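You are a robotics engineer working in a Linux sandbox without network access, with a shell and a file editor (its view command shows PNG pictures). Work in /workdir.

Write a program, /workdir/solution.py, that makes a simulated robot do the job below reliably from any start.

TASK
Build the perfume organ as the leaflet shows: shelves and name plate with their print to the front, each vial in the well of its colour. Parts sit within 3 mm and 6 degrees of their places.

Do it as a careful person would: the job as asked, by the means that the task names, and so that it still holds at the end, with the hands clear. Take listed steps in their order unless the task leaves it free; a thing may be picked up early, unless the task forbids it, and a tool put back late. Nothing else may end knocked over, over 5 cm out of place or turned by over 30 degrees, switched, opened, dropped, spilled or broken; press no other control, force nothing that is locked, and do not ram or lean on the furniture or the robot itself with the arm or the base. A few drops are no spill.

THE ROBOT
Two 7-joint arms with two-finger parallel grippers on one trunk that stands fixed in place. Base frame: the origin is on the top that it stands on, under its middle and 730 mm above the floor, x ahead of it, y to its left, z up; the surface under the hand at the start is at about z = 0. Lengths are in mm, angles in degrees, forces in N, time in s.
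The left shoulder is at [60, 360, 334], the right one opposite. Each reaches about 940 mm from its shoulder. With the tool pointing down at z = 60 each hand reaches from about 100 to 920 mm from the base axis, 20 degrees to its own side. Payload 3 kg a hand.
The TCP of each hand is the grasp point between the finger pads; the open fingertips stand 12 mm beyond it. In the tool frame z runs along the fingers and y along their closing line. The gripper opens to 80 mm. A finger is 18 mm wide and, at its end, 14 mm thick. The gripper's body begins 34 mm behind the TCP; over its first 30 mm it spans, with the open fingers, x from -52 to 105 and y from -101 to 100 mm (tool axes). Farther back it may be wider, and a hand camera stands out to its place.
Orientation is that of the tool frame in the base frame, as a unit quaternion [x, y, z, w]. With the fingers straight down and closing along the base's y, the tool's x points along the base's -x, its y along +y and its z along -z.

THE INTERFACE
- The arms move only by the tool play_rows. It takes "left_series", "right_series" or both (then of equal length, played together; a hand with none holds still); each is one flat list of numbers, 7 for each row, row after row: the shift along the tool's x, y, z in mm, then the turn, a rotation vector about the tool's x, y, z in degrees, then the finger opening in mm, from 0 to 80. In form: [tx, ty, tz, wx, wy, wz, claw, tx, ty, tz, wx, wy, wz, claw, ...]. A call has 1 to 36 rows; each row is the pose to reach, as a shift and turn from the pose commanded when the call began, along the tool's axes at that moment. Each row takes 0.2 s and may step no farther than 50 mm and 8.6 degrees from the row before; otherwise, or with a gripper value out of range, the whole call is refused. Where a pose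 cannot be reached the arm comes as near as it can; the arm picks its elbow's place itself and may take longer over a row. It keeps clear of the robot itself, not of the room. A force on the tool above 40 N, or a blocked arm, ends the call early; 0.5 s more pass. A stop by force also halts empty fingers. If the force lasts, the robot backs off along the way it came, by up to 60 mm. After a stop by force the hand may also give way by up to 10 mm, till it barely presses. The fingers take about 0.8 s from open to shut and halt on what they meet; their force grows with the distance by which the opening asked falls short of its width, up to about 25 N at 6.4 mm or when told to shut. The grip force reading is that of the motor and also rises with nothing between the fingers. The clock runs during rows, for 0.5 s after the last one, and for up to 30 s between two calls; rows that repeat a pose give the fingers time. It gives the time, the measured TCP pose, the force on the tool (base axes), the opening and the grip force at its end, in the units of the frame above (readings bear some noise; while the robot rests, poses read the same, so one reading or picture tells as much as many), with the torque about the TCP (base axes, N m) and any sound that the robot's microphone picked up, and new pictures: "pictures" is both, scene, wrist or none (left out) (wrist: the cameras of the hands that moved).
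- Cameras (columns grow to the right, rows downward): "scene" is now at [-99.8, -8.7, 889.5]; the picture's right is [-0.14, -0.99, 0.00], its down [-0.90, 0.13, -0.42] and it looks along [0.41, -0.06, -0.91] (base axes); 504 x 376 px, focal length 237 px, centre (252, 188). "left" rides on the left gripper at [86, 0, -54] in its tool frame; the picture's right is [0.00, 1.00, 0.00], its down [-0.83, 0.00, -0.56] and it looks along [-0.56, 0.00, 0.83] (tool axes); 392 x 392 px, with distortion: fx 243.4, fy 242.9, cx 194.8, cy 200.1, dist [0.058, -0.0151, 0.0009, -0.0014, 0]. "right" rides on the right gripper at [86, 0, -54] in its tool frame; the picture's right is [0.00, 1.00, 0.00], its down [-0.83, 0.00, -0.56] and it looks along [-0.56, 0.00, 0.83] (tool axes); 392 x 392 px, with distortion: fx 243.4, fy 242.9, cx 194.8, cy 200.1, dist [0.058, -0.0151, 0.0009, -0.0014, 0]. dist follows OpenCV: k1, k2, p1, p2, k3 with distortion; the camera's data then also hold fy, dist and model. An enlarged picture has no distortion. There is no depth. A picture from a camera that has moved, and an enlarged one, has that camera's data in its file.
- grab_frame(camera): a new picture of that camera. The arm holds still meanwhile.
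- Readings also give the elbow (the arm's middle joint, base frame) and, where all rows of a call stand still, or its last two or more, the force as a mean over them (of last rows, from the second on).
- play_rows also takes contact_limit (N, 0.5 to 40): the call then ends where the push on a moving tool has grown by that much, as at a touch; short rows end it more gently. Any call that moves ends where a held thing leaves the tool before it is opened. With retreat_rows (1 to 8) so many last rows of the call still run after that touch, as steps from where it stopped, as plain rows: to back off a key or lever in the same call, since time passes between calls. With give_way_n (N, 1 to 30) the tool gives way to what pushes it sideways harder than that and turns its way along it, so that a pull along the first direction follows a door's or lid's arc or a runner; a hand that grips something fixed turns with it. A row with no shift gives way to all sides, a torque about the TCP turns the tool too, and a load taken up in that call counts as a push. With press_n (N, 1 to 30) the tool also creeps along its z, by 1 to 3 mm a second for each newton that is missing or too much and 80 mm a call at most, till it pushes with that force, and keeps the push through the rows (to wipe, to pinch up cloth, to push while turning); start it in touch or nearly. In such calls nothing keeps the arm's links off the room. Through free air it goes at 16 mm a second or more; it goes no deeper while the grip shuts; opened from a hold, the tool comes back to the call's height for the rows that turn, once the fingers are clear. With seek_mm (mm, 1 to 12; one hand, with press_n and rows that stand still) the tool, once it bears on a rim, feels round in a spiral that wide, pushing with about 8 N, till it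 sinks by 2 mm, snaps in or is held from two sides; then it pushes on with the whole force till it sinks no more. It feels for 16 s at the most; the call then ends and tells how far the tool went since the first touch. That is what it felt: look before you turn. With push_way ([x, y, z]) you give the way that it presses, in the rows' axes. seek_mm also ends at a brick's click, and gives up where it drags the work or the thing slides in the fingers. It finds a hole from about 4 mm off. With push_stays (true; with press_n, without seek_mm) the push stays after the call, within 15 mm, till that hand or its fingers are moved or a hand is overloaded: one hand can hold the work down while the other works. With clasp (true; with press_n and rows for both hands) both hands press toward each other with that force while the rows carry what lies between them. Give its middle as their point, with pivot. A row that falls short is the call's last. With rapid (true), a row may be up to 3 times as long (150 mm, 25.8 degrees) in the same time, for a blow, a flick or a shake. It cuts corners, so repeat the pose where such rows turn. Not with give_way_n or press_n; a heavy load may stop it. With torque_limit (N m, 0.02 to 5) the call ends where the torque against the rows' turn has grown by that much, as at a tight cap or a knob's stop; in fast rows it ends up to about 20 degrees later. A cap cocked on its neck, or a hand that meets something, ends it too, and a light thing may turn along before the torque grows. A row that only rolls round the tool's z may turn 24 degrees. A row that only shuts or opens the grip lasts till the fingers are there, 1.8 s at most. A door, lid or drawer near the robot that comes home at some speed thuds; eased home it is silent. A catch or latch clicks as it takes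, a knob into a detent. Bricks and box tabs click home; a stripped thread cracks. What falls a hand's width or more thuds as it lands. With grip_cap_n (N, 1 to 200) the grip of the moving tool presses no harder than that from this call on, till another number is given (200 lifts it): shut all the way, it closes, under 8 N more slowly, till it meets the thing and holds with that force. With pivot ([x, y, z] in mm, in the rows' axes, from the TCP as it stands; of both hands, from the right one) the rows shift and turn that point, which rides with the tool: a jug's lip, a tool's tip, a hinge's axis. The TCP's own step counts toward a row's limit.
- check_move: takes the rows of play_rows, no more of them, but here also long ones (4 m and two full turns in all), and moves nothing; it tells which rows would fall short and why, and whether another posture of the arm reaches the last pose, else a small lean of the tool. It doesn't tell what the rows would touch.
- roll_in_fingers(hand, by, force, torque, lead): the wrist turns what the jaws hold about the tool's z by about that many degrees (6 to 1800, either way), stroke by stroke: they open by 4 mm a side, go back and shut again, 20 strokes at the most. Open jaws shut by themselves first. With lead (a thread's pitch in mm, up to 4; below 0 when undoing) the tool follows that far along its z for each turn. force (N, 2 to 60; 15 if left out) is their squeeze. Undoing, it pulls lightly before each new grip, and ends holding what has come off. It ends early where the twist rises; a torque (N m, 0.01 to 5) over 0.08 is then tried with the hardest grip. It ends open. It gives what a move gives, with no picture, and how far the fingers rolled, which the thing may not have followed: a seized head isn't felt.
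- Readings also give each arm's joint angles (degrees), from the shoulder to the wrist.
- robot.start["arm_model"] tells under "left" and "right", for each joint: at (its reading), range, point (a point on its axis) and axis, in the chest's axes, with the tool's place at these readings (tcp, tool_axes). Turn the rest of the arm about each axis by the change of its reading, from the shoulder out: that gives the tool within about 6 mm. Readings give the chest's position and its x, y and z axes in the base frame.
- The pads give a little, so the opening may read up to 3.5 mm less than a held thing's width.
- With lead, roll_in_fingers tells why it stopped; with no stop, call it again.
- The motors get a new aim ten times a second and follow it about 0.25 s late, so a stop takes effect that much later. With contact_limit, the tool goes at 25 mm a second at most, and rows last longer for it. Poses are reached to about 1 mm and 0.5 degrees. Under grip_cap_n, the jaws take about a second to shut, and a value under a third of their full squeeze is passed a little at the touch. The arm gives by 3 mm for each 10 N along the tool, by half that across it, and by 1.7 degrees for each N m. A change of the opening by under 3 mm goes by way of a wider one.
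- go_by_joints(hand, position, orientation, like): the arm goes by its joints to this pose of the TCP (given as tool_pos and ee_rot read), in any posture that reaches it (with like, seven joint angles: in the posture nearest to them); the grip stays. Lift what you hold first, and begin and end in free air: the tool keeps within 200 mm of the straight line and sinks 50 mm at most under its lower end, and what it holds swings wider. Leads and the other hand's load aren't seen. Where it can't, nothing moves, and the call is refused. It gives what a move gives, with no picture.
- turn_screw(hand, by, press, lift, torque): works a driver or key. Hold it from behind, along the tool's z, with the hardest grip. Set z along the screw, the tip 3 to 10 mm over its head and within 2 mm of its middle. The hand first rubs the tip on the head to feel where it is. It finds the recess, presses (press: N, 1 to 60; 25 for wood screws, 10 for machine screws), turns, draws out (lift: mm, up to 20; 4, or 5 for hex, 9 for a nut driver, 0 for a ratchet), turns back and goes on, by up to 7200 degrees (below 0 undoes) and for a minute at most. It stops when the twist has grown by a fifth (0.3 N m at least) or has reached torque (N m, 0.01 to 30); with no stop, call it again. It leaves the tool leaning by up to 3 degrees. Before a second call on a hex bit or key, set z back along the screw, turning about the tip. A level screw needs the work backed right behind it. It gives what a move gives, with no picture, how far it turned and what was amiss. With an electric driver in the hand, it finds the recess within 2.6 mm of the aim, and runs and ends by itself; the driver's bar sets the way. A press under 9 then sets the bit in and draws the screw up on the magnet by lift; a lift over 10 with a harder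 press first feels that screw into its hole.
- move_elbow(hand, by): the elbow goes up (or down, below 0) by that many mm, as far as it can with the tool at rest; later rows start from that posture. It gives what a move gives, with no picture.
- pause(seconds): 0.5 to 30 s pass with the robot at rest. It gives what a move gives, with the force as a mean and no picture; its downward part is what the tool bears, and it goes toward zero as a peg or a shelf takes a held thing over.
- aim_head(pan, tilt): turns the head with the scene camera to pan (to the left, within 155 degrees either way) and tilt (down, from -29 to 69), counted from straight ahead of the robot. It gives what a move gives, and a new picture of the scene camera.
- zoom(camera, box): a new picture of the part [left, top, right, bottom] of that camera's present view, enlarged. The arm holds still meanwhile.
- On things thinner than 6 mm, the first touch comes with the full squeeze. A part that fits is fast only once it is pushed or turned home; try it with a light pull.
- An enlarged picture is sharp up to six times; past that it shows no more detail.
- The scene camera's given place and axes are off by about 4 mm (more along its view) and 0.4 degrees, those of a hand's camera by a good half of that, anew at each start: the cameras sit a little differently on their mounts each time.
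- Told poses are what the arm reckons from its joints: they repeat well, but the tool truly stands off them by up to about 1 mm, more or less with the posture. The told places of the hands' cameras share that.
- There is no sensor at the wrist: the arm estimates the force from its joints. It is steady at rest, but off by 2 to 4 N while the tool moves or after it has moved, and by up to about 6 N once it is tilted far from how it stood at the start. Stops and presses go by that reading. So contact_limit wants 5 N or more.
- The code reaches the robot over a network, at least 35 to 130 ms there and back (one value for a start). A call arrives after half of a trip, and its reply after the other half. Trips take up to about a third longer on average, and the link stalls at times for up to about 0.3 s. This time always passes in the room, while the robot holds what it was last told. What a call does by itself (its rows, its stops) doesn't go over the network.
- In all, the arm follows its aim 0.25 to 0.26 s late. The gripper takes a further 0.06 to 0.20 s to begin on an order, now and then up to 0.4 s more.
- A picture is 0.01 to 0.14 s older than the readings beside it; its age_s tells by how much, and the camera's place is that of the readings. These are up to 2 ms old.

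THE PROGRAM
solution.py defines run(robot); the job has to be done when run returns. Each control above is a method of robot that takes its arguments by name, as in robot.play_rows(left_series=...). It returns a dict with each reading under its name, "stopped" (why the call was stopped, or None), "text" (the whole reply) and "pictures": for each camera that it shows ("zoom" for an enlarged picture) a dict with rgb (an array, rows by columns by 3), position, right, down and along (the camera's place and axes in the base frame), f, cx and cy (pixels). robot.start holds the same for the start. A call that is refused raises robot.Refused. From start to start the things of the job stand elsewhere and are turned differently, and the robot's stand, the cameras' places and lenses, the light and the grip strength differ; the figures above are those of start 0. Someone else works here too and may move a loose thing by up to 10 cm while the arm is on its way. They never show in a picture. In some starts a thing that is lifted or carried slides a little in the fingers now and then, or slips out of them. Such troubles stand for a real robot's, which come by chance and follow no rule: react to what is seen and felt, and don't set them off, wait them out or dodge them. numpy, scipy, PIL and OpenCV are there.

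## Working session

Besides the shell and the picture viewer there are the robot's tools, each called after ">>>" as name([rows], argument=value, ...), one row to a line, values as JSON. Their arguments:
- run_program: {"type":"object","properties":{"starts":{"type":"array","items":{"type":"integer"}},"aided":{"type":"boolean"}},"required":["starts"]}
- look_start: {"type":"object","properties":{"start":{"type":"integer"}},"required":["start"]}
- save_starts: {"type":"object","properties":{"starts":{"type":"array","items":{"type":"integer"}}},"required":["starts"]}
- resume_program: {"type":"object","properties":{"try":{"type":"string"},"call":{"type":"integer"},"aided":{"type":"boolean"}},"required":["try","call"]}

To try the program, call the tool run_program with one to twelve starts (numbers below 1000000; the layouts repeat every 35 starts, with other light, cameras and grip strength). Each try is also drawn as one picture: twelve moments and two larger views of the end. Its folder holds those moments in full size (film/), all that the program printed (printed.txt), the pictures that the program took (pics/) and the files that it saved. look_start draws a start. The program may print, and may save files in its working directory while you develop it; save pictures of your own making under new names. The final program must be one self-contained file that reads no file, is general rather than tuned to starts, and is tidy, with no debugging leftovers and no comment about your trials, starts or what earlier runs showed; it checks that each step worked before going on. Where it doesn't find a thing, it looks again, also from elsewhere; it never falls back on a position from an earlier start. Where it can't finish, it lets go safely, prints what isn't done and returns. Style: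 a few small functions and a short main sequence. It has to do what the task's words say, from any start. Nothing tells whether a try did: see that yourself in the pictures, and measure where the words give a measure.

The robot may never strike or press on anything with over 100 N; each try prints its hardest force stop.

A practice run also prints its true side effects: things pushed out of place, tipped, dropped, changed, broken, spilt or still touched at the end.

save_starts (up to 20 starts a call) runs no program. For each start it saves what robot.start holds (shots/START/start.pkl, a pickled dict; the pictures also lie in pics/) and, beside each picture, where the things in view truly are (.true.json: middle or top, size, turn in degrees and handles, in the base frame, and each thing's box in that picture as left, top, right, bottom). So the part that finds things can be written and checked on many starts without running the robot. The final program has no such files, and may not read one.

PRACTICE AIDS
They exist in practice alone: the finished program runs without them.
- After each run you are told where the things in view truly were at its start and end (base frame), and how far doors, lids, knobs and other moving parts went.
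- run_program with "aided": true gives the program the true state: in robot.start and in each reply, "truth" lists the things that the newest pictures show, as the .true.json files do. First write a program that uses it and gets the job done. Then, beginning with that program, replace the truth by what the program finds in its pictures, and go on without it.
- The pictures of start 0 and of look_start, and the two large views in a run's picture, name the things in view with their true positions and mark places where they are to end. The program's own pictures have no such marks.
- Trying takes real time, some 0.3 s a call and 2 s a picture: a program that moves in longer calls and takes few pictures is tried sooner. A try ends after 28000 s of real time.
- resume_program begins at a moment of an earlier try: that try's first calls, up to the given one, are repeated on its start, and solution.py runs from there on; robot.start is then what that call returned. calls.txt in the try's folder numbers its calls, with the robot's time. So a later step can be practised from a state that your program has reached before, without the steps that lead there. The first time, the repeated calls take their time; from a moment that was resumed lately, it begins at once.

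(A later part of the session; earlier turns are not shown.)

```bash
cd /workdir; sed -n 1,290p src/g_bench.py
```

```text
# ---------------------------------------------------------------- getting about

LIFT, HOVER = 30, 70
MEETINGS = [shift(440, 0, 325) @ turn(*spin) for spin in Rotation.create_group("O").as_rotvec(degrees=True)]
DETOURS = np.r_[[[[0, 0], [0, 0]], [[90, 0], [0, 0]], [[120, 0], [90, 0]]],
                np.random.default_rng(0).uniform(-1, 1, (20, 2, 2)) * [[130], [60]]]
TABLE = Shape(boxes=[(-100, 740, -500, 480, -50, 0)]), np.eye(4)
FIXTURES = [(Shape(boxes=[(735, 800, -900, 900, 0, 900)]), np.eye(4)),  # the wall
            (Shape(boxes=[(0, 200, -260, 260, -100, 260)]), shift(x=528) @ turn(y=29)),  # the leaflet
            (Shape(boxes=[(-150, 72, -30, 30, 80, 125)], rods=[(-10, 0, 55, 0, 400)]
                   + [(60, y, radius, z, 420) for y in (-360, 360) for radius, z in ((66, 0), (95, 150))]), np.eye(4))]  # the robot's mast and shoulders


def best(rated, count):
    return sorted(rated, key=rated.get, reverse=True)[:count]


class Room:
    """Where the parts are, and the arms' ways between them. One arm works while the other waits aside."""

    def __init__(self, robot):
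        self.parts = make_kit()
        self.base = self.parts[0]
        self.arms = [Arm(robot, name) for name in ("left", "right")]
        self.busy, self.waiting = None, []

    @property
    def holder(self):
        return next((arm for arm in self.arms if arm.load), None)

    @property
    def built(self):
        return [part for part in self.parts if part.done]

    def solids(self, *but):
        return [p.solid for p in self.parts if p.pose is not None and p not in but] + self.waiting

    def is_clear(self, arm, poses, load, fixtures, gap=12):
        """Whether the hand and its load stay that far off everything else at all these poses."""
        others = self.solids(load and load.part) + fixtures + [TABLE]
        moving = [(hand_shape(arm.opening), np.eye(4))] + ([(load.part.shape, load.hold)] if load else [])
        return all(clearance(shape, tool @ hold, others, gap) >= gap for tool in poses for shape, hold in moving)

    def way_to(self, arm, goal, load=None, lead=(), tail=(), detours=DETOURS[:1]):
        """The lowest clear way up, over and down to the goal, between a lead and a tail; None if there is none.
        A detour tells how far it slants on the way up and on the way down."""
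        start = [arm.aim, *lead][-1]
        for detour in detours:
            refusals = 0
            for height in min(start[2, 3], goal[2, 3]) + np.arange(0, 251, 25):
                a, b = (shift(*slant, max(0, height - p[2, 3])) @ p for p, slant in zip((start, goal), detour))
                up, down = straight(start, a), straight(b, goal)
                for laps in (0, -1, 1) if refusals < 3 and self.is_clear(arm, [a], load, []) else ():
                    cruise = arm.chain.arc(a, b, laps)
                    way = [*lead, *up, *cruise, *down, goal, *tail]
                    if arm.chain.ease_along(way, arm.joints) < 2 - 2 * detour[1].any():
                        continue
                    slants = (straight(start, a, 8) + straight(b, goal, 8)) if detour.any() or self.waiting else []
                    if not (self.is_clear(arm, cruise, load, FIXTURES) and self.is_clear(arm, slants, load, FIXTURES, 2)):
                        break
                    if arm.reaches(way):
                        return way
                    refusals += 1
        return None

    def travel(self, arm, goal):
        way = self.way_to(arm, goal, arm.load, detours=DETOURS)
        if not way:
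            raise Trouble(f"the {arm.name} arm finds no way")
        arm.follow(way)

    def call_up(self, arm):
        if self.busy and arm is not self.busy:
            self.travel(self.busy, self.busy.rest)
            self.waiting = []
            if not self.busy.load:
                self.busy.raise_elbow()
        self.busy = arm

    def join_in(self, arm):
        """Lets the arm work while the busy one holds still where it is."""
        self.busy, self.waiting = arm, [self.busy.solid]

    def options(self, part, but=()):
        """The rated options for taking the part as it lies, if those other parts were not there."""
        grips = [grip for grip in part.grips if grip.flat[2] @ [*part.pose[2, :3], 0] > 0.6]
        return self.rate(part, part.pose, itertools.product(self.arms, grips), but)

    def rate(self, part, pose, options, but=()):
        """Those options (arm, grip) that suit the part at that pose, and how well."""
        others, rated, gaps = self.solids(part, *but) + FIXTURES + [TABLE], {}, {}
        for arm, grip in options:
            tool = grip.upon(pose)
            if grip not in gaps:
                gaps[grip] = clearance(hand_shape(grip.opening), tool, others, 8)
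            crowding = max([280, 230] - norm((carry(tool, np.array([WRIST, LENS])) - arm.shoulder * [1, -1, 1])[:, :2]))
            if gaps[grip] > 1.5 and crowding < 85 and (ease := arm.chain.ease_at(tool)) > 4:
                strain = max(crowding, 0) / 6 + max(norm((carry(tool, WRIST) - arm.shoulder)[:2]) - 720, 0) / 12
                rated[arm, grip] = min(ease, 16) + gaps[grip] - grip.cost - strain + 3 * (arm is self.busy)
        return rated

    def choose(self, part, here, target):
        """The best of the options rated here that also takes the part to the target, or None. Those that fail
        are marked down."""
        there = self.rate(part, target, here)
        for arm, grip in best({option: min(here[option], there[option]) for option in there}, 4):
            self.call_up(arm)
            lead, tool = [], grip.upon(part.pose)
            if not arm.load:
                arm.opening = grip.opening
                lead = self.way_to(arm, tool @ shift(z=-45), tail=[tool, shift(z=LIFT) @ tool])
            if lead is not None and self.way_to(arm, shift(z=HOVER) @ target @ grip.pose, Load(part, grip), lead,
                                                [target @ grip.pose], DETOURS[:3]):
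                return arm, grip
            here[arm, grip] -= 15 if lead is not None else 100
        return None


# ---------------------------------------------------------------- looking

TILES = [rectangle(x, y, 0, 160, 250) for x in (180, 480) for y in (-250, 250)]


class Lookout(Room):
    def __init__(self, robot):
        super().__init__(robot)
        self.head = Camera(robot, "scene", robot.aim_head(pan=0, tilt=63)["pictures"]["scene"])
        self.plan = None

    def move_organ(self, pose):
        """Takes note that the base is at that pose, with all that has been put on it."""
        self.base.pose = level(pose)
        for part in self.parts:
            if part.placed_with:
                part.pose = self.base.pose @ part.place

    def look_down(self):
        self.call_up(None)
        self.plan = Plan([self.head.enlarge(self.head.whole.pose, tile, 0) for tile in TILES])
        return self.plan

    def plans(self):
        """The table as the head sees it and then, if the hands are empty, as each of them does from its side."""
        yield self.look_down()
        for arm in () if self.holder else self.arms:
            self.call_up(arm)
            self.travel(arm, shift(430, arm.shoulder[1], 330) @ downward(90 * arm.outward))
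            yield Plan([arm.look(tile) for tile in TILES])

    def survey(self):
        """Looks for the organ and the loose parts, from elsewhere too while one of them is in doubt."""
        loose = [] if self.holder else [part for part in self.parts[1:] if part.pose is None or not part.placed_with]
        merits, found = dict.fromkeys(sorted(loose, key=lambda p: -len(p.rests_on) - len(p.shape.rods)), 0), False
        for plan in self.plans():
            found = found or self.find_organ(plan)
            for part in list(merits):
                doubt = spread((3, 3, 1.5), (part.roll, part.roll / 3 + 1, 2))
                merit, pose = plan.locate(part.shape, part.rests, doubt, self.solids(*merits) + FIXTURES, part.pose)
                if merit > merits[part]:
                    merits[part], part.pose = merit, pose
                    part.placed_with = part.placed_with if part.placed_with and part.seated else None
                if merit > SURE:
                    del merits[part]
            if found and not merits:
                break
        if self.base.pose is None:
            raise Trouble("the base is not to be seen")

    def find_organ(self, plan):
        """Finds the base with what is built on it; of these parts, the topmost are in doubt unless they show."""
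        built = self.built
        merit, pose = plan.locate(joined(built), self.base.rests, spread((3, 3, 1), (0.3, 0.3, 1.5)), FIXTURES, self.base.pose)
        if not merit:
            return False
        self.move_organ(pose)
        for part in () if self.holder else built[1:]:
            if not any(part in other.rests_on for other in built):
                part.done = plan.judge(part.shape, part.pose, spread(3, 1), self.solids(part))[0] > 0
        return True

    def align_head(self):
        """Corrects the head camera's told place by where a hand's camera sees the base."""
        if self.find_organ(self.look_down()):
            told = self.base.pose
            self.move_organ(self.inspect(self.arms[1], self.base, shift(*told[:3, 3] + [40, -30, 110]) @ downward(-90), [told]))
            self.head.whole.pose[:2, 3] += (self.base.pose - told)[:2, 3]

    def face_labels(self):
        """The vials come packed with their labels facing the same way as the sides."""
        for part in self.parts:
            if "vial" in part.name and part.pose is not None and self.parts[1].pose is not None:
                part.pose = part.pose @ turn(z=heading(self.parts[1].pose) - heading(part.pose))

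    def refit(self, part, views, doubt, arm, guess=None):
        return fit(part.shape, part.pose if guess is None else guess, views, doubt, self.solids(part) + [arm.solid])

    def inspect(self, arm, part, tool, guesses):
        """The pose of the part, as seen from two places above the tool's pose. It is near one of the guesses, the
        first most likely; it is taken to be upside down only where that fits clearly better."""
        self.call_up(arm)
        views = []
        for post in [shift(z=85) @ tool @ shift(x, y) for x, y in ((0, -35), (0, 35), (0, 0), (35, 0))] + [tool @ shift(z=-45)]:
            if len(views) < 2 and (way := self.way_to(arm, post)):
                arm.follow(way)
                views.append(arm.look(part.corners))
        views = views or [arm.look(part.corners)]
        doubt = spread(5, (part.roll / 2 + 1, part.roll / 5 + 2, 3))
        fits = [self.refit(part, views, doubt, arm, guess) for guess in guesses]
        pose, share = fits[np.argmax([share - 0.1 * (k > 0) - 0.2 * (p[2, 2] < -0.5) for k, (p, share) in enumerate(fits)])]
        if share < 0.7:
            pose, share = self.refit(part, views, doubt, arm, pose)
        if share < 0.45:
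            part.pose = part.pose if part is self.base else None
            raise Trouble(f"the {part.name} is not where it was")
        twins = [pose @ turn(z=180)] if part.lookalikes else []
        return max([pose, *twins], key=lambda p: hue_match(part.shape, p, views, self.solids(part)))

    def sight_seat(self, arm, part, doubt):
        """Looks at the organ, and closely at what the part is to rest on."""
        unders, built = part.rests_on, self.built
        view = arm.look(np.vstack([under.corners for under in unders]))
        pose, share = fit(joined(built), self.base.pose, [view], spread((doubt, doubt, 1), (0.25, 0.25, doubt / 3)),
                          self.solids(*built) + [arm.solid])
        if share < 0.45:
            raise Trouble("the organ is not where it was")
        self.move_organ(pose)
        for under in unders:
            if under is not self.base:
                under.pose, _ = self.refit(under, [view], spread(0.7, (0.3, 0.3, 0.4)), arm)

    def sight_load(self, arm):
        """Looks how the load lies in the hand. That it has slid along the fingers, or even turned between them,
        is believed only where it fits clearly better."""
        part, grip, axes = arm.load.part, arm.load.grip, np.kron(np.eye(2), arm.load.hold[:3, :3])
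        view = arm.look(part.corners)
        doubts = spread(0.4, 0.3), spread((0.5, 0.3, 5), (0.3, 0.7, 0.3)), spread((4, 0.3, 5), (0.3, 5, 0.3))
        fits = [self.refit(part, [view], axes.T @ doubt @ axes, arm, arm.pose @ arm.load.hold) for doubt in doubts]
        part.pose, share = fits[np.argmax(np.subtract([share for _, share in fits], (0, 0.03, 0.2)))]
        if share > 0.45:
            arm.load.grip = replace(grip, pose=inv(part.pose) @ arm.pose)
        return share > 0.45


# ---------------------------------------------------------------- building

class Bench(Lookout):
    ready = False

    def get_ready(self):
        for arm in self.arms:
            self.travel(arm, arm.rest)
            arm.calibrate()
        self.align_head()
        self.survey()
        self.face_labels()
        self.ready = True

    def free_slide(self, wanted):
        """The greater part of that shift that the base can make over bare table."""
        rim = carry(self.base.pose, loop(rectangle(0, 0, 0, 118, 95), 8.0)[:, :3])
        for share in np.linspace(20 / norm(wanted), 1, 30):
            points = rim + share * wanted
            if not self.plan.bare(points[self.base.shape.distance(carry(inv(self.base.pose), points)) > 12]):
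                break
        return share * wanted

    def make_room(self):
        """Pushes the base to where the hands have room on all its sides."""
        base, pose = self.base, self.base.pose
        wanted = 340 - 40 * pose[1, 0] - pose[0, 3]
        if abs(wanted) < 45 or self.holder:
            return
        self.look_down()
        slide = max((self.free_slide(wanted * np.array([1, slope, 0])) for slope in (0, -0.15, 0.15)), key=lambda s: abs(s[0]))
        behind = {grip: aside for grip in base.grips for at in [(pose @ grip.pose - pose)[:3, 3]]
                  if at @ slide < 0 and (aside := abs(np.cross(at, unit(slide))[2])) < 75}
        rated = self.rate(base, pose, itertools.product(self.arms, behind))
        for stroke, widest in ((slide, 45), (min(45, norm(slide)) * unit(slide), 75)) if norm(slide) > 30 else ():
            options = {(arm, grip): rating - behind[grip] / 5 for (arm, grip), rating in rated.items() if behind[grip] < widest}
            if choice := self.choose(base, options, shift(*stroke) @ pose):
                self.push(*choice, stroke)
                self.survey()
                return self.make_room() if norm((base.pose - pose)[:3, 3]) > 20 else None

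    def push(self, arm, grip, slide):
        self.move_organ(self.inspect(arm, self.base, self.base.pose @ grip.pose, [self.base.pose]))
        self.travel(arm, self.base.pose @ grip.pose @ shift(z=-45))
        if not arm.glide(self.base.pose @ grip.pose, 3, contact_limit=7):
```

```bash
cd /workdir; sed -n 291,560p src/g_bench.py
```

```text
            arm.glide(shift(*slide + [0, 0, 2]) @ arm.aim, 5, contact_limit=25)
            arm.glide(shift(*-3 * unit(slide)) @ arm.aim @ shift(z=-20), 4)

    def bare_spots(self, part, flat):
        """Poses in which the part can lie that way on the bare table, or with its middle on a bare tray; central ones first."""
        corners = carry(flat, part.shape.corners)
        rest, half = shift(*-carry(flat, part.shape.middle)[:2], -corners[:, 2].min()) @ flat, np.ptp(corners, axis=0)[:2] / 2 + 7
        grounds = {z: np.array([[x, y, 0] for x in np.arange(-a, a, 4) for y in np.arange(-b, b, 4)])
                   for z, (a, b) in ((0, half), (TRAY_TOP, np.minimum(half, 60)))}
        others = self.solids(part) + FIXTURES
        for x, y in sorted(itertools.product(range(150, 520, 24), range(-400, 401, 50)), key=lambda p: np.hypot(p[0] - 350, p[1])):
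            for z, yaw in itertools.product(grounds, range(0, 360, 45)):
                spot = shift(x, y, z) @ turn(z=yaw)
                if self.plan.bare(carry(spot, grounds[z]), z) and clearance(part.shape, spot @ rest, others) > 18:
                    yield spot @ rest

    def ways_home(self, part):
        return self.rate(part, part.goal, [(arm, grip) for arm in self.arms for grip in part.grips if grip.homing])

    def halts(self, part, here):
        """Bare spots to which an option rated here can take the part and from which another takes it home."""
        home, rated = self.ways_home(part), []
        first, second = best({o: here[o] for o in here if o[1].flat[2, 2] > 0.9}, 6), best(home, 6)
        for spot in self.bare_spots(part, np.eye(4)) if first and second else ():
            good = [other for worth, other in rated if worth > 9]
            if len(good) < 12 and all(norm(between(spot, other)) > 45 for other in good) \
                    and (there := self.rate(part, spot, first)) and (onward := self.rate(part, spot, second)):
                rated.append((min(max(min(onward[o], home[o]) for o in onward), max(there.values()) + 10), spot))
        return [(spot, here) for _, spot in sorted(rated, key=lambda r: -round(r[0] / 2))[:12]]

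    def meetings(self, part, here):
        """Poses in the air, each with an option rated here that holds the part out there for the other hand to take.
        The giving hand points across and ahead, and the taking hand not much the other way."""
        home, rated = self.ways_home(part), {}
        poses = [meeting @ shift(*-part.shape.middle) for meeting in MEETINGS]
        for k, pose in enumerate(poses):
            gives, takes = (self.rate(part, pose, [(arm, grip) for arm, grip in best(options, 16)
                                                   if (pose @ grip.pose)[:2, 2] @ [0.5, -0.87 * arm.outward] > least])
                            for options, least in ((here, 0.6), (home, -0.4)))
            for give in gives:
                free = [takes[take] for take in takes if take[0] is not give[0] and clearance(*give[1].hand, [take[1].hand]) > 6]
                if free:
                    rated[k, give] = min(here[give], gives[give]) + max(free)
        return [(poses[k], {give: 0}) for k, give in best(rated, 12)]

    def clearings(self, part, here):
        """Bare spots far from all else, on which an option rated here can put the part down as it lies."""
        first, others = best(here, 6), self.solids(part) + FIXTURES
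        spots = self.bare_spots(part, first[0][1].flat) if first else ()
        spots = sorted(spots, key=lambda spot: -(clearance(part.shape, spot, others, 100) // 20))
        return itertools.islice(((spot, here) for spot in spots if max(self.rate(part, spot, first).values(), default=-99) > 2), 12)

    def route(self, part, aside):
        """An arm and a grip for the part, and where it changes grips if that one cannot bring it home or it is to go aside."""
        holder, failed = self.holder, [arm for arm, _ in part.attempts]
        here = {(holder, holder.load.grip): 0} if holder else self.options(part)
        here = {o: rating - 8 * part.attempts.count(o) for o, rating in here.items() if failed.count(o[0]) < 2} or here
        direct = {o: rating for o, rating in here.items() if o[1].homing and not (holder and holder.load.tries > 1)}
        if not aside and (choice := self.choose(part, direct, part.goal)):
            return *choice, None
        self.look_down()
        for stops in [self.clearings] if aside else [self.halts, self.meetings, self.clearings]:
            for spot, options in stops(part, here):
                if choice := self.choose(part, options, spot):
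                    return *choice, spot
        raise Trouble(f"no hand can move the {part.name}")

    def pick(self, arm, part, grip):
        self.travel(arm, grip.upon(part.pose) @ shift(z=-45))
        pose, share = self.refit(part, [arm.look(part.corners)], spread((1, 1, 0.3), 0.3), arm)
        if share < 0.45:
            raise Trouble(f"the {part.name} is not where it was")
        part.pose = pose
        tool = grip.upon(part.pose)
        why = arm.glide(tool @ shift(z=-14), 10) or arm.glide(tool, 2.5, contact_limit=7)
        if why and norm((arm.pose - tool)[:3, 3]) > (3 if grip.flat[2, 2] > 0.9 else TRAY_TOP):
            raise Trouble(why)
        arm.grip(0.0)
        if abs(arm.gap - grip.width) > 3.8:
            arm.grip(grip.opening)
            raise Trouble(f"the fingers missed the {part.name}")
        giver, part.attempts = self.holder, ()
        arm.load = Load(part, replace(grip, pose=inv(grip.stance(part.pose)) @ arm.pose, righting=0))
        if giver:
            self.join_in(giver)
            self.release(giver, 90)
            self.call_up(arm)
        arm.follow(straight(arm.aim, shift(z=LIFT) @ arm.aim, 5) + [shift(z=LIFT) @ arm.aim])
        if not arm.holds:
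            raise Trouble(f"the {part.name} has slipped")

    def fetch(self, part, aside=False):
        """Gets the part into a hand, after a close look. Returns that arm and the spot where it changes grips."""
        for _ in range(3):
            arm, grip, spot = self.route(part, aside)
            if arm.load:
                return arm, spot
            part.attempts += ((arm, grip),)
            guess = part.pose
            part.pose = self.inspect(arm, part, grip.upon(guess), [guess] + [guess @ move for move in part.lookalikes])
            here = self.rate(part, part.pose, [(arm, grip)])
            if norm(between(guess, part.pose)) < 25 and self.choose(part, here, part.goal if spot is None else spot):
                self.pick(arm, part, grip)
                return arm, spot
        raise Trouble(f"the {part.name} cannot be got into a good grip")

    def release(self, arm, back=30):
        load, arm.load = arm.load, None
        arm.grip(load.grip.opening)
        arm.glide(arm.aim @ shift(z=-back), 6)

    def set_down(self, arm, spot):
        self.travel(arm, shift(z=HOVER) @ spot @ arm.load.grip.pose)
        self.sight_load(arm)
        arm.follow(straight(arm.aim, shift(z=20) @ spot @ arm.load.grip.pose, 10, 3))
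        arm.glide(shift(z=-6) @ spot @ arm.load.grip.pose, 2, contact_limit=5)
        self.release(arm)

    def hand_over(self, giver, meeting):
        """Holds the load out to the other hand, which takes it by a grip that can bring it home."""
        part, taker = giver.load.part, next(arm for arm in self.arms if arm is not giver)
        options = [(arm, grip) for arm, grip in self.ways_home(part) if arm is taker]
        self.travel(giver, meeting @ giver.load.grip.pose)
        self.sight_load(giver)
        self.join_in(taker)
        for _, grip in best(self.rate(part, part.pose, options), 4):
            taker.opening = grip.opening
            if self.way_to(taker, grip.upon(part.pose) @ shift(z=-45), tail=[grip.upon(part.pose)]):
                return self.pick(taker, part, grip)
        raise Trouble(f"the {part.name} cannot be handed over")

    def sink(self, arm, tool, above):
        """Lowers the hand to the tool's pose; where its load meets a rim, it tries a little to the side."""
        for k in range(10):
            aside = shift(*0.5 * np.sqrt(k) * np.array([np.cos(2.4 * k), np.sin(2.4 * k)]))
            if why := arm.glide(shift(z=above) @ aside @ tool, 3, contact_limit=10):
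                raise Trouble(why)
            arm.glide(shift(z=-1.5) @ aside @ tool, 1.0, contact_limit=5)
            if not arm.holds:
                raise Trouble(f"the {arm.load.part.name} has slipped")
            if (arm.pose - tool)[2, 3] < above / 5:
                return aside
        raise Trouble(f"the {arm.load.part.name} does not go in")

    def line_up(self, arm):
        """Brings the load to just above its place, looking at both on the way."""
        load, part = arm.load, arm.load.part
        self.travel(arm, part.above(HOVER) @ load.grip.pose)
        for doubt in (4, 1):
            self.sight_seat(arm, part, doubt)
            if not self.sight_load(arm) or clearance(hand_shape(arm.gap), part.goal @ load.grip.pose, self.solids(part)) < -0.5:
                raise Trouble(f"the {part.name} lies badly in the hand")
            if doubt > 1:
                arm.follow(straight(arm.aim, part.above(part.depth + 14) @ load.grip.pose, 5, 2), contact_limit=10)

    def put(self, arm):
        arm.load.tries += 1
        self.line_up(arm)
        part, grip = arm.load.part, arm.load.grip
        if grip.corner is None:
            self.sink(arm, part.goal @ grip.pose, part.depth + 3)
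        else:
            def corner_at(x, z, tilt):
                return shift(z=z) @ part.goal @ grip.corner @ shift(x) @ turn(y=tilt) @ inv(grip.corner) @ grip.pose
            aside = self.sink(arm, corner_at(-2.5, part.depth - 4, 3), 7)
            arm.glide(aside @ corner_at(0.8, part.depth - 4, 3), 1.5)
            arm.glide(aside @ corner_at(0.8, part.depth - 4, 0), 1.5)
            arm.glide(aside @ corner_at(0.3, -1.5, 0), 1.0, contact_limit=5)
        part.placed_with = arm, grip
        self.release(arm)

    def lay_aside(self, part):
        self.set_down(*self.fetch(part, aside=True))

    def uncover(self, part):
        """Lays other loose parts aside, as few as will do, if they keep the hands from the part."""
        if self.holder and self.holder.load.part is not part:
            self.lay_aside(self.holder.load.part)
        if not self.holder and not self.options(part):
            loose = [p for p in self.parts[1:] if p.pose is not None and not p.placed_with and self.options(p)]
            in_the_way = [[p for p in loose if clearance(hand_shape(grip.opening), grip.upon(part.pose), [p.solid]) < 3]
                          for _, grip in self.options(part, loose)]
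            for other in min(in_the_way, key=len, default=[]):
                self.lay_aside(other)

    def bring(self, part):
        """Takes the part to its place, by way of a bare spot or the other hand if need be."""
        for _ in range(4):
            arm, spot = self.fetch(part)
            if spot is None:
                return self.put(arm)
            self.set_down(arm, spot) if spot[2, 3] < HOVER else self.hand_over(arm, spot)
        raise Trouble(f"the {part.name} cannot be got into a good grip")

    def straighten(self, arm, part, corner):
        """Stands the name plate upright in its slot, between fingers that do not quite close on it."""
        grip = next(grip for grip in part.grips if grip.corner is corner)
        tool, further = (part.seat @ shift(y=y) @ step(part.entry) @ grip.pose for y in (2.5, 5.5))
        self.travel(arm, tool @ shift(z=-45))
        if not (arm.glide(tool @ shift(z=-14), 10) or arm.glide(tool, 2.5, contact_limit=7)):
            arm.play([further] * 3, grip.width + 3)
        arm.glide(arm.aim @ shift(z=-30), 6)

    def verify(self, part, nudges=3):
        """Looks whether the part sits in its place; before it is taken for loose, the organ is looked at again."""
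        arm, grip = part.placed_with
        arm.opening = grip.opening
        part.pose = self.inspect(arm, part, part.goal @ grip.pose, [part.seat, shift(z=part.depth) @ part.goal])
        if part.leans or not part.seated:
            part.placed_with = None
            self.sight_seat(arm, part, 4)
        if part.leans and nudges:
            self.straighten(arm, part, grip.corner)
            part.placed_with = arm, grip
            return self.verify(part, nudges - 1)
        if not part.seated:
            raise Trouble(f"the {part.name} does not sit right")
        part.done, part.placed_with = True, (arm, grip)

    def install(self, part):
        """Sees to it that the part sits in its place. Tells whether it had to be moved."""
        if part.pose is None:
            raise Trouble(f"the {part.name} is not to be seen")
        if moved := not part.placed_with:
            self.make_room()
            self.uncover(part)
            self.bring(part)
        self.verify(part)
        return moved

    def take_stock(self):
        """Feels whether the load is still in the hand, and looks where everything is."""
        if arm := self.holder:
            arm.grip(0.0)
            if arm.gap < 2:
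                arm.load.part.pose, arm.load = None, None
        self.survey()

    def build(self):
        """Looks over the table and installs what is missing. Tells whether there was nothing left to move."""
        self.take_stock() if self.ready else self.get_ready()
        return not any([self.install(part) for part in self.parts if not part.done])

    def clear_away(self):
        """Sets down what a hand still holds, and takes the hands out of the way."""
        if self.holder:
            self.lay_aside(self.holder.load.part)
        self.call_up(None)


def attempt(robot, work):
    """What the work returns; None, with a word on why, if it went wrong."""
    try:
        return work()
    except (Trouble, robot.Refused) as why:
        print(why)
        return None


def run(robot):
    bench, progress = Bench(robot), []
    while not attempt(robot, bench.build):
        progress.append(len(bench.built))
        if progress.count(progress[-1]) > 5 or len(progress) > 30:
            break
    attempt(robot, bench.clear_away)
    print("not done:", [part.name for part in bench.parts if not part.done])
```

```bash
cd /workdir; cat src/a_geometry.py; cat dev/log.py; cat dev/m_drop2.py; cat dev/ed.py; cat dev/build.py; cat dev/sum.sh
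```

```text
"""Builds the perfume organ in the order of its leaflet.

Every part is a small solid model. It is found in the head camera's pictures by colour and outline, fitted
to the edges in a hand camera's pictures, carried to its place, and looked at again once it is let go.
Poses are 4 x 4 matrices; lengths are in mm and angles in degrees.
"""
import itertools
from dataclasses import dataclass, field, replace
from functools import cached_property, lru_cache

import cv2
import numpy as np
from scipy.ndimage import gaussian_filter1d, maximum_filter1d
from scipy.spatial import cKDTree
from scipy.spatial.transform import Rotation


# ---------------------------------------------------------------- poses

def shift(x=0.0, y=0.0, z=0.0):
    pose = np.eye(4)
    pose[:3, 3] = x, y, z
    return pose


def turn(x=0.0, y=0.0, z=0.0):
    pose = np.eye(4)
    pose[:3, :3] = Rotation.from_rotvec([x, y, z], degrees=True).as_matrix()
    return pose


def step(six):
    return shift(*six[:3]) @ turn(*six[3:])


def inv(pose):
    return np.linalg.inv(pose)


def between(a, b):
    """The shift and rotation vector that lead from pose a to pose b, in a's axes."""
    d = inv(a) @ b
    return np.r_[d[:3, 3], Rotation.from_matrix(d[:3, :3]).as_rotvec(degrees=True)]


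def carry(pose, points):
    return points @ pose[:3, :3].T + pose[:3, 3]


def norm(v):
    return np.linalg.norm(v, axis=-1)


def unit(v):
    return v / np.maximum(norm(v), 1e-9)[..., None]


def heading(pose):
    return np.degrees(np.arctan2(pose[1, 0], pose[0, 0]))


def wrap(angle):
    return (angle + 180) % 360 - 180


def downward(yaw):
    """The tool pointing down, its camera on the side that yaw tells."""
    return turn(z=yaw) @ turn(x=180)


def straight(a, b, pitch=30.0, twist=7.0):
    """The poses on the straight way from a to b, a left out."""
    six = between(a, b)
    n = int(max(norm(six[:3]) / pitch, norm(six[3:]) / twist) + 0.999)
    return [a @ step(six * k / n) for k in range(1, n + 1)]


# ---------------------------------------------------------------- solids

def line(a, b, pitch=3.0):
    """Edge samples along a line: rows of point and direction."""
    a, b = np.array(a, float), np.array(b, float)
    n = max(2, int(norm(b - a) / pitch))
    share = (np.arange(n)[:, None] + 0.75) / (n + 0.5)
    return np.hstack([a + share * (b - a), np.tile(unit(b - a), (n, 1))])


def loop(corners, pitch=3.0):
    return np.vstack([line(a, b, pitch) for a, b in zip(corners, np.roll(corners, -1, 0))])


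def rectangle(x, y, z, half_x, half_y):
    return np.array([[x + i * half_x, y + j * half_y, z] for i, j in ((-1, -1), (1, -1), (1, 1), (-1, 1))])


def prism(corners, along, pitch=3.0):
    corners = np.array(corners, float)
    return np.vstack([loop(corners, pitch), loop(corners + along, pitch)]
                     + [line(c, c + along, pitch) for c in corners])


def circle(x, y, z, radius, n=24):
    a = np.arange(n) * 2 * np.pi / n
    c, s, o = np.cos(a), np.sin(a), np.zeros(n)
    return np.c_[x + radius * c, y + radius * s, z + o, -s, c, o]


class Shape:
    """Boxes (x0, x1, y0, y1, z0, z1) and upright rods (x, y, radius, z0, z1), with the edges that show on
    them and spots (point, normal, colour) that tell their colours."""

    def __init__(self, boxes=(), rods=(), edges=(), spots=()):
        self.boxes = np.array(boxes, float).reshape(-1, 3, 2)
        self.rods = np.array(rods, float).reshape(-1, 5)
        self.edges = np.vstack([np.zeros((0, 6)), *edges])
        self.spots = np.vstack([np.zeros((0, 9)), *spots])
        around = [[[x - r, x + r], [y - r, y + r], [z0, z1]] for x, y, r, z0, z1 in self.rods]
        self.blocks = np.vstack([self.boxes, np.reshape(around, (-1, 3, 2))])
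        self.corners = np.array([c for b in self.blocks for c in itertools.product(*b)])
        self.middle = (self.corners.min(0) + self.corners.max(0)) / 2

    @cached_property
    def wire(self):
        """Points along the edges of the solid's boxes and round its rods."""
        cages = [prism(rectangle(*b[:2].mean(1), b[2, 0], *np.ptp(b[:2], axis=1) / 2), (0, 0, np.ptp(b[2])), 6.0)
                 for b in self.boxes]
        rings = [circle(x, y, z, r, 16) for x, y, r, z0, z1 in self.rods for z in np.linspace(z0, z1, 4)]
        return np.vstack(cages + rings)[:, :3]

    def distance(self, points):
        """How far points lie outside the solid; below zero inside."""
        x, y, z = np.moveaxis(points, -1, 0)
        d = np.full(x.shape, np.inf)
        for (x0, x1), (y0, y1), (z0, z1) in self.boxes:
            d = np.minimum(d, np.max([x0 - x, x - x1, y0 - y, y - y1, z0 - z, z - z1], 0))
        for x0, y0, r, z0, z1 in self.rods:
            d = np.minimum(d, np.max([np.hypot(x - x0, y - y0) - r, z0 - z, z - z1], 0))
        return d

    def outline(self, eye):
        """The edges, with the flanks of the rods as they show from the eye."""
        flanks = []
        for x, y, r, z0, z1 in self.rods:
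            way = np.arctan2(eye[1] - y, eye[0] - x)
            half = np.arccos(min(1.0, r / np.hypot(eye[0] - x, eye[1] - y)))
            for a in (way - half, way + half):
                foot = x + r * np.cos(a), y + r * np.sin(a)
                flanks.append(line((*foot, z0 + 1), (*foot, z1 - 1), 2.0))
        return np.vstack([self.edges, *flanks])


def clearance(shape, pose, solids, enough=30.0):
    """The least gap between a solid and the other solids (shape, pose)."""
    least, box = enough, carry(pose, shape.corners)
    for other, place in solids:
        other_box = carry(place, other.corners)
        if max(*(box.min(0) - other_box.max(0)), *(other_box.min(0) - box.max(0))) < least:
            seen_from_other = inv(place) @ pose
            least = min(least, other.distance(carry(seen_from_other, shape.wire)).min(),
                        shape.distance(carry(inv(seen_from_other), other.wire)).min())
    return least
import pickle,time,builtins,traceback,os
np.set_printoptions(suppress=True,precision=2,linewidth=200)
LOG=open('log.txt','w'); CLOCK=[0,0]
T0=time.time()
def log(*a): builtins.print('%4.0f'%(time.time()-T0),'%4.0f #%d'%tuple(CLOCK),*a,file=LOG,flush=True)
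def print(*a): log('PRINT',*a); builtins.print(*a)
def brief(p): return None if p is None else np.r_[p[:3,3],heading(p),np.degrees(np.arccos(np.clip(abs(p[2,2]),0,1)))].round(1)
def draw(view,items,solids,k=1.5):
    im=cv2.resize(np.clip(view.rgb,0,255).astype(np.uint8),None,fx=k,fy=k,interpolation=cv2.INTER_CUBIC)
    for shape,pose in items:
        s=Scan(shape,pose,view,[x for x in solids if x[1] is not pose],0)
        if len(s.at):
            o,c=s.nearest_edges()
            for p,oo,cc in zip(s.at,o,c):
                cv2.circle(im,tuple(np.rint((p*k-.5)*4).astype(int)),4 if k>1 else 2,(0,255,0) if abs(oo)<1.3 and cc>.3 else (255,0,0),-1,cv2.LINE_AA,2)
    return im
NF=[0,0]
def state(b): return {p.name:(p.pose,p.done,p.placed_with and (p.placed_with[0].name,p.placed_with[1].__dict__)) for p in b.parts}
_refit=Lookout.refit
def refit(self,part,views,doubt,arm,guess=None):
    g=part.pose if guess is None else guess; r=_refit(self,part,views,doubt,arm,guess); NF[0]+=1
    solids=self.solids(part)+[(hand_shape(arm.gap),arm.pose)]
    if views:
        im=np.hstack([draw(v,[(part.shape,r[0])],solids) for v in views]); cv2.putText(im,'%d %s %.2f'%(NF[0],part.name,r[1]),(4,18),0,.6,(255,255,0),2)
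        cv2.imwrite('fit%03d.jpg'%NF[0],im[...,::-1])
    pickle.dump(dict(name=part.name,guess=g,views=[dict(v.__dict__,rgb=v.rgb.astype(np.uint8)) for v in views],doubt=doubt,others=[(p.name,p.pose) for p in self.parts if p is not part and p.pose is not None],hand=(arm.gap,arm.pose),result=r),open('fit%03d.pkl'%NF[0],'wb'))
    log('  fit',NF[0],part.name,'%.2f'%r[1],'d',between(g,r[0]),'at',brief(r[0]))
    return r
Lookout.refit=refit
_fit=fit
def fit(shape,guess,views,doubt,solids=()):
    r=_fit(shape,guess,views,doubt,solids)
    import sys
    if sys._getframe(1).f_code.co_name=='sight_seat':
        NF[0]+=1; im=draw(views[0],[(shape,r[0])],solids); cv2.putText(im,'%d organ %.2f'%(NF[0],r[1]),(4,18),0,.6,(255,255,0),2); cv2.imwrite('fit%03d.jpg'%NF[0],im[...,::-1])
        b=sys._getframe(1).f_locals['self']; arm=sys._getframe(1).f_locals['arm']
        pickle.dump(dict(name='organ',built=[p.name for p in b.built],guess=guess,views=[dict(v.__dict__,rgb=v.rgb.astype(np.uint8)) for v in views],doubt=doubt,others=[(p.name,p.pose) for p in b.parts if not p.done and p.pose is not None],hand=(arm.gap,arm.pose),result=r),open('fit%03d.pkl'%NF[0],'wb'))
        log('  fit',NF[0],'organ','%.2f'%r[1],'d',between(guess,r[0]),'at',brief(r[0]))
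    return r
_Plan=Plan.__init__
PL=[]
def _pi(self,views): self.raw=[dict(v.__dict__,rgb=v.rgb.astype(np.uint8)) for v in views]; _Plan(self,views); PL.append(self)
Plan.__init__=_pi
_survey=Lookout.survey
def survey(self):
    before=state(self); NF[1]+=1; PL.clear(); log('survey',NF[1])
    try: _survey(self)
    finally:
        for k,plan in enumerate(PL):
            n='plan%d%s'%(NF[1],'_lr'[k].strip('_'))
            pickle.dump(dict(views=plan.raw,before=before,after=state(self),truth=dict(TRUTH)),open(n+'.pkl','wb'))
            cv2.imwrite(n+'.jpg',draw(plan,self.solids(),self.solids(),1)[...,::-1])
        for n,t in TRUTH.items():
            if 'vial' in n and NF[1]>1 and not any(p.pose is not None and p.name.split()[0]==n.split()[0] and 'vial' in p.name and norm(carry(p.pose,p.shape.middle)-t['centre'])<7 for p in self.parts): log('  NOTE MISSED',n,t['centre'],t['yaw'],t['tilt'])
        if PL:
            if len(PL)>1: log('  NOTE hand plans',len(PL)-1)
            for p in self.parts:
                if p.pose is None or before[p.name][0] is None or norm(between(p.pose,before[p.name][0]))>2 or p.done!=before[p.name][1]: log('  NOTE' if NF[1]>1 or p.pose is None else '  seen',p.name,brief(p.pose),p.done)
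Lookout.survey=survey
TRUTH={}
class Spy:
    def __init__(s,r): s._r=r; s.start=r.start; s.Refused=r.Refused
    def __getattr__(s,n):
        f=getattr(s._r,n)
        def call(**k):
            d=f(**k); TRUTH.update({t['name']:t for t in d.get('truth') or ()}); CLOCK[0]=d.get('clock',CLOCK[0]); CLOCK[1]+=1
            if n=='check_move' and 'every row' not in d['text']: log('  check:',d['text'][:200].replace('\n',' | '))
            if n in('play_rows','go_by_joints'):
                h=k.get('hand') or ('left' if 'left_series' in k else 'right')
                extra=[l for l in d['text'].split('\n') if not l.startswith(('left_','right_','chest','head','clock','left joints','right joints')) and 'stops so far' not in l[:40]]
                s.last=('   ',h[0],len(k.get(h+'_series',[]))//7,{a:b for a,b in k.items() if 'series' not in a} or '',d[h+'_tool_pos'],'gap',d[h+'_finger_gap'],'F',d[h+'_ft_force'],' | '.join(extra).replace('the force on the tool changed by as much as was asked; the commanded pose now lies on the row\'s line, as far along as the tool got','touch')[:330])
            return d
        return call
for _n in("straighten","lay_aside","hand_over",'pick','put','install','route','set_down','clear_away'):
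    def _w(f,n):
        def g(self,*a,**k):
            log(n,*[x.name for x in a if hasattr(x,'name')])
            if n=='install': pickle.dump(dict(parts=state(self),busy=self.busy and self.busy.name,arms=[(x.mount,x.opening) for x in self.arms]),open('state%d.pkl'%CLOCK[1],'wb'))
            r=f(self,*a,**k)
            if n=='route': log('  ->',r[0].name,between(np.eye(4),r[1].pose@turn(x=180)),'' if r[2] is None else ('NOTE spot',brief(r[2])))
            if n=='install': log('  sits',between(a[0].seat,a[0].pose))
            return r
        return g
    if hasattr(Bench,_n): setattr(Bench,_n,_w(getattr(Bench,_n),_n))
_play=Arm.play
def play(self,poses,*a,**k):
    r=_play(self,poses,*a,**k); log(*self.robot.last,'err',(self.pose-poses[-1])[:3,3].round(1),r and 'contact_limit' not in k and 'WHY '+r or '',len(poses)>7 and 'contact_limit' not in k and np.degrees(self.joints).round().astype(int).tolist() or ''); return r
Arm.play=play
_run=run
def run(robot):
    try: _run(Spy(robot)); TRUTH and log('TILTS',{n[:9]:t['tilt'] for n,t in TRUTH.items() if t['tilt']>1})
    except Exception: log('TROUBLE',traceback.format_exc()); raise
_re=Arm.raise_elbow
def raise_elbow(self):
    j=np.degrees(self.joints).round(); p=self.pose; _re(self); log('    elbow',self.name[0],j,np.degrees(self.joints).round(),between(p,self.pose))
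Arm.raise_elbow=raise_elbow
_ah=Lookout.align_head
def align_head(self):
    p=self.head.whole.pose.copy(); _ah(self); log('  head off',(self.head.whole.pose-p)[:3,3],*[a.mount[:3,3]-LENS for a in self.arms])
Lookout.align_head=align_head
SAB=dict(seen=set(),fails={})
_travel=Room.travel
def travel(self,arm,goal):
    if 'rng' not in SAB: SAB['rng']=np.random.default_rng(int(arm.robot.start['left_tool_pos'][0]*10)+SEED)
    if arm.load and (name:=arm.load.part.name) not in SAB['seen']:
        SAB['seen'].add(name)
        if SAB['rng'].random()<next((v for k,v in CHANCE.items() if k in name),0) and (way:=self.way_to(arm,goal,arm.load,detours=DETOURS)) and len(way)>4:
            k=int(SAB['rng'].integers(1,len(way)-1))
            arm.follow(way[:k]); log('NOTE DROP',name,brief(arm.load.part.pose))
            arm.play(way[k:k+2],arm.gap+5); arm.play([arm.aim]*2,0.0)
            raise Trouble('dropped '+name)
    return _travel(self,arm,goal)
Room.travel=travel
_attempt=attempt
def attempt(robot,work):
    r=_attempt(robot,work); b=work.__self__
    if r is None and work.__name__=='build' and (p:=next((p for p in b.parts if not p.done),None)):
        SAB['fails'][p.name]=SAB['fails'].get(p.name,0)+1
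        if SAB['fails'][p.name]>3 and 'vial' in p.name and not b.holder: b.parts.remove(p); print('GIVEN UP',p.name)
    return r
SEED=0; CHANCE={'vial':.45}
def sub(f,a,b):
    f='/workdir/'+f; s=open(f).read(); assert s.count(a)==1,(f,a,s.count(a)); open(f,'w').write(s.replace(a,b))
def between_marks(f,a,b,new):
    f='/workdir/'+f; s=open(f).read(); i=s.index(a); j=s.index(b,i) if b else len(s); open(f,'w').write(s[:i]+new+s[j:])
A,B,C,D,E,F,G=('src/'+n+'.py' for n in('a_geometry','b_kit','c_fit','d_search','e_arm','f_parts','g_bench'))
import sys,glob
s=''.join(open(f).read() for f in sorted(glob.glob('/workdir/src/*.py')))
for f in sys.argv[1:]: s+='\n\n'+open('/workdir/dev/'+f).read()
open('/workdir/solution.py','w').write(s)
compile(s,'solution.py','exec'); print(len(s.split('\n')),'lines')
# short summary of a run's log
grep -v "END" /workdir/runs/$1/log.txt | awk '/install|TROUBLE|survey|NOTE/ {print} /fit [0-9]+/ {for(i=1;i<=NF;i++) if($i=="d"&&$(i-1)<0.6) print} /stopped|thud|click/ && !/touch/ {print} /contact_limit.: 5/ {n++; if(n==4) print "   pecks", $0} /put /{n=0}' | cut -c1-${2:-170}
```

```bash
cd /workdir; cat dev/fake.py; cat dev/t49.py; cat dev/t65.py; cat dev/t64.py; ls runs | tail -12
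```

```text
from lib import *
class Fake:
    def __init__(s,start): s.start=start
    def check_move(s,**k): return dict(text='every row is in reach')
    def aim_head(s,**k): return s.start
start=pickle.load(open('/workdir/shots/0/start.pkl','rb'))
def follow(arm,way,**k):
    for p in way: arm.joints,_=arm.chain.solve(p,arm.joints,6)
    arm.aim=arm.pose=way[-1]
Arm.follow=follow
def play(arm,poses,opening=None,**k):
    if 'contact_limit' in k and k['contact_limit']==25: b.base.pose=shift(*(poses[-1]-arm.aim)[:3,3]*.95)@b.base.pose; out.append(f'push')
    if poses: follow(arm,poses)
Arm.play=play
import os
def bench(s):
    global b
    b=Bench(Fake(start))
    for a in b.arms: b.travel(a,a.rest)
    V=[View(p) for p in pickle.load(open(f'/workdir/runs/010_start{s}/S.pkl','rb'))['survey']]; b.plan=Plan(V)
    for p,q in zip(b.parts,pickle.load(open(f'/workdir/dev/cache_{s}.pkl','rb'))): p.pose=q
    return b
def from_run(run,k,which='after'):
    global b
    b=Bench(Fake(start))
    for a in b.arms: b.travel(a,a.rest)
    d=pickle.load(open(f'/workdir/runs/{run}/plan{k}.pkl','rb')); b.plan=Plan([asview(v) for v in d['views']])
    for p in b.parts: p.pose,p.done,_=d[which][p.name]
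    b.by={p.name:p for p in b.parts}
    return b
def verbose():
    _w=Room.way_to
    def w(self,arm,goal,load=None,lead=(),tail=(),detours=DETOURS[:1]):
        t=time.time(); r=_w(self,arm,goal,load,lead,tail,detours); start=[arm.aim,*lead][-1]
        print(' ok' if r else ' fail',arm.name,load and load.part.grips.index(load.grip),brief(start)[:4],brief(goal)[:4],'%.1fs'%(time.time()-t),r and (len(r),round(arm.chain.ease_along(r,arm.joints))))
        if r is None:
            for h in (0,100,200):
                a,bb=(shift(z=max(0,h+min(start[2,3],goal[2,3])-q[2,3]))@q for q in (start,goal))
                for laps in (0,-1,1):
                    c=arm.chain.arc(a,bb,laps); e=[round(arm.chain.ease_along(x,arm.joints)) for x in ([*lead,*straight(start,a),*c],[*lead,*straight(start,a),*c,*straight(bb,goal),*tail])]
                    if e[0]>0: print('   ',h,laps,e,self.is_clear(arm,[a],load,[]),''.join(str(int(self.is_clear(arm,[q],load,FIXTURES))) for q in c))
        return r
    Room.way_to=w
def options(b,p):
    here=b.options(p); home=b.ways_home(p)
    print('here',[(a.name[0],p.grips.index(g),round(v)) for (a,g),v in here.items()]); print('home',[(a.name[0],p.grips.index(g),round(v)) for (a,g),v in home.items()])
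Arm.raise_elbow=lambda s:None
# offline hand-over
from syn import *
import fake
def pick(self,arm,part,grip):
    self.travel(arm,grip.upon(part.pose)@shift(z=-45)); follow(arm,[grip.upon(part.pose)]); arm.gap=grip.width
    giver=self.holder; arm.load=Load(part,grip)
    if giver:
        print('   meet',part.pose[:3,:3].round().astype(int).tolist(),'giver z',giver.aim[:3,2].round(1),'x',giver.aim[:3,0].round(1),'taker',part.grips.index(grip),arm.aim[:3,2].round(1),arm.aim[:3,0].round(1))
        self.join_in(giver); giver.load=None; follow(giver,straight(giver.aim,giver.aim@shift(z=-90)))
        try: self.call_up(arm)
        except Trouble:
            print("joints",np.degrees(giver.joints).round()); w=Room.way_to; verbose(); self.way_to(giver,giver.rest); Room.way_to=w; raise
    follow(arm,[shift(z=30)@arm.aim]); part.pose=arm.aim@arm.load.hold
Bench.pick=pick
def sight_load(self,arm): arm.load.part.pose=arm.aim@arm.load.hold; return True
Bench.sight_load=sight_load
Bench.inspect=lambda s,arm,part,tool,g:part.pose
def put(self,arm): self.travel(arm,arm.load.part.above(HOVER)@arm.load.grip.pose); print('   put',arm.name)
Bench.put=put
def set_down(self,arm,spot): self.travel(arm,shift(z=HOVER)@spot@arm.load.grip.pose); arm.load.part.pose=spot; arm.load=None; print('   set down',brief(spot))
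Bench.set_down=set_down
for seed in range(int(sys.argv[1]),int(sys.argv[2])):
  r=np.random.default_rng(seed)
  for name in ('left side','rose shelf','orange vial','name plate'):
    b,p=syn(seed,name,340)
    while 1:
        rest=p.rests[{'left side':r.integers(2,4),'rose shelf':4,'orange vial':2,'name plate':r.integers(1,3)}[name]]
        p.pose=shift(r.uniform(150,450),r.uniform(-300,300))@turn(z=r.uniform(0,360))@rest; p.pose[2,3]-=carry(p.pose,p.shape.corners)[:,2].min()
        if any(sh.distance(carry(inv(po),p.pose[:3,3][None]*[1,1,0]+[0,0,1]))[0]<30 for sh,po in b.plan.trays[:2]): p.pose=shift(z=12)@p.pose
        if clearance(p.shape,p.pose,b.solids(p)+FIXTURES)>2: break
    t=time.time(); print(seed,name,p.pose[:3,3].round(),'options',len(b.rate(p,p.pose)))
    try: b.bring(p)
    except Trouble as e: print('   FAIL',e)
    print('   %.0fs'%(time.time()-t),flush=True)
# offline recovery of fallen vials
from t64 import *
import fake
src=open('t49.py').read(); exec(src[src.index('def pick'):src.index('for seed in')])
def pick(self,arm,part,grip,_p=Bench.pick):
    print('   pick',part.name,arm.name,part.grips.index(grip)); _p(self,arm,part,grip)
Bench.pick=pick
def set_down(self,arm,spot):
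    self.travel(arm,shift(z=HOVER)@spot@arm.load.grip.pose); follow(arm,[spot@arm.load.grip.pose@shift(z=-30)]); arm.load.part.pose=spot; arm.load=None; print('   set down',brief(spot))
Bench.set_down=set_down
for seed in range(int(sys.argv[1]),int(sys.argv[2])):
    b,p=fallen(seed)
    for q in b.parts: q.placed_with=q.done and q is not b.base or None
    t=time.time(); print(seed,p.name,p.pose[:3,3].round(),'options',len(b.options(p)))
    try: b.uncover(p); b.bring(p)
    except Trouble as e: print('   FAIL',e)
    print('   %.0fs'%(time.time()-t),flush=True)
from syn import *
F=FLAT_VIAL[0]
def across(z,width,leans): return [Grip(shift(z=z)@inv(F)@shift(z=.3+abs(l)/9)@downward(y)@turn(y=l),width,width+12,0,homing=False) for y in (0,180) for l in leans]
FAM={'now':across(22,27.4,(0,-20,20)),'lean40':across(22,27.4,(-40,40)),'z10':across(11,27.4,(0,-20,20,-40,40)),'z34':across(34,27.4,(0,-20,20,-40,40)),
 'cap':across(60,21,(0,-20,20,-40,40)),
 'ends':[Grip(shift(z=34)@inv(F)@shift(z=.3+abs(l)/9)@downward(y)@turn(y=l),68,80,0,homing=False) for y in (90,-90) for l in (0,-20,20,-40,40)]}
def fallen(seed):
    r=np.random.default_rng(seed+1000); names=[n for n in KIT if 'vial' in n]
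    b,p=syn(seed,names[r.integers(9)],r.uniform(320,380))
    a,z=p.pose[:3,3],p.seat[:3,3]; trays=b.plan.trays[:2]; others=b.solids(p)+FIXTURES
    def at(x,yaw,ground=None):
        on=any(sh.distance(carry(inv(po),np.array([[x[0],x[1],1.]])))[0]<0 for sh,po in trays)
        return shift(x[0],x[1],13.7+12*on)@turn(z=yaw)@F@shift(z=-34),on
    for _ in range(1000):
        x=(a+(z-a)*r.uniform(0,1))[:2]+r.normal(0,35,2); yaw=r.uniform(0,360); pose,on=at(x,yaw)
        if clearance(p.shape,pose,others+([] if on else trays))>-.1: break
    d=np.array([-np.sin(np.radians(yaw)),np.cos(np.radians(yaw))])
    for k in range(int(r.exponential(30))):
        q,on=at(x+2*d,yaw)
        if clearance(p.shape,q,others+([] if on else trays))<-.1 or q[0,3]<130: break
        x=x+2*d; pose=q
    p.pose=pose; return b,p
if __name__=='__main__':
  R=[]
  for seed in range(int(sys.argv[1]),int(sys.argv[2])):
    b,p=fallen(seed); row=[]
    for free in (0,1):
        if free:
            for q in b.parts:
                if not q.done and q is not p: q.pose=None
        for n,gs in FAM.items(): p.grips=gs; row.append(len(b.rate(p,p.pose))>0)
    R.append(row)
  R=np.array(R).reshape(len(R),2,-1); print(list(FAM))
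  for f in (0,1): print('alone',R[:,f].mean(0),'cumulative',np.maximum.accumulate(R[:,f],1).mean(0),'now+ends',(R[:,f,0]|R[:,f,-1]).mean(),'now+cap+ends',(R[:,f,0]|R[:,f,-1]|R[:,f,-2]).mean())
041_start44
041_start51
041_start54
042_start36
043_start18
043_start36
043_start40
043_start41
043_start43
043_start44
043_start45
043_start54
```

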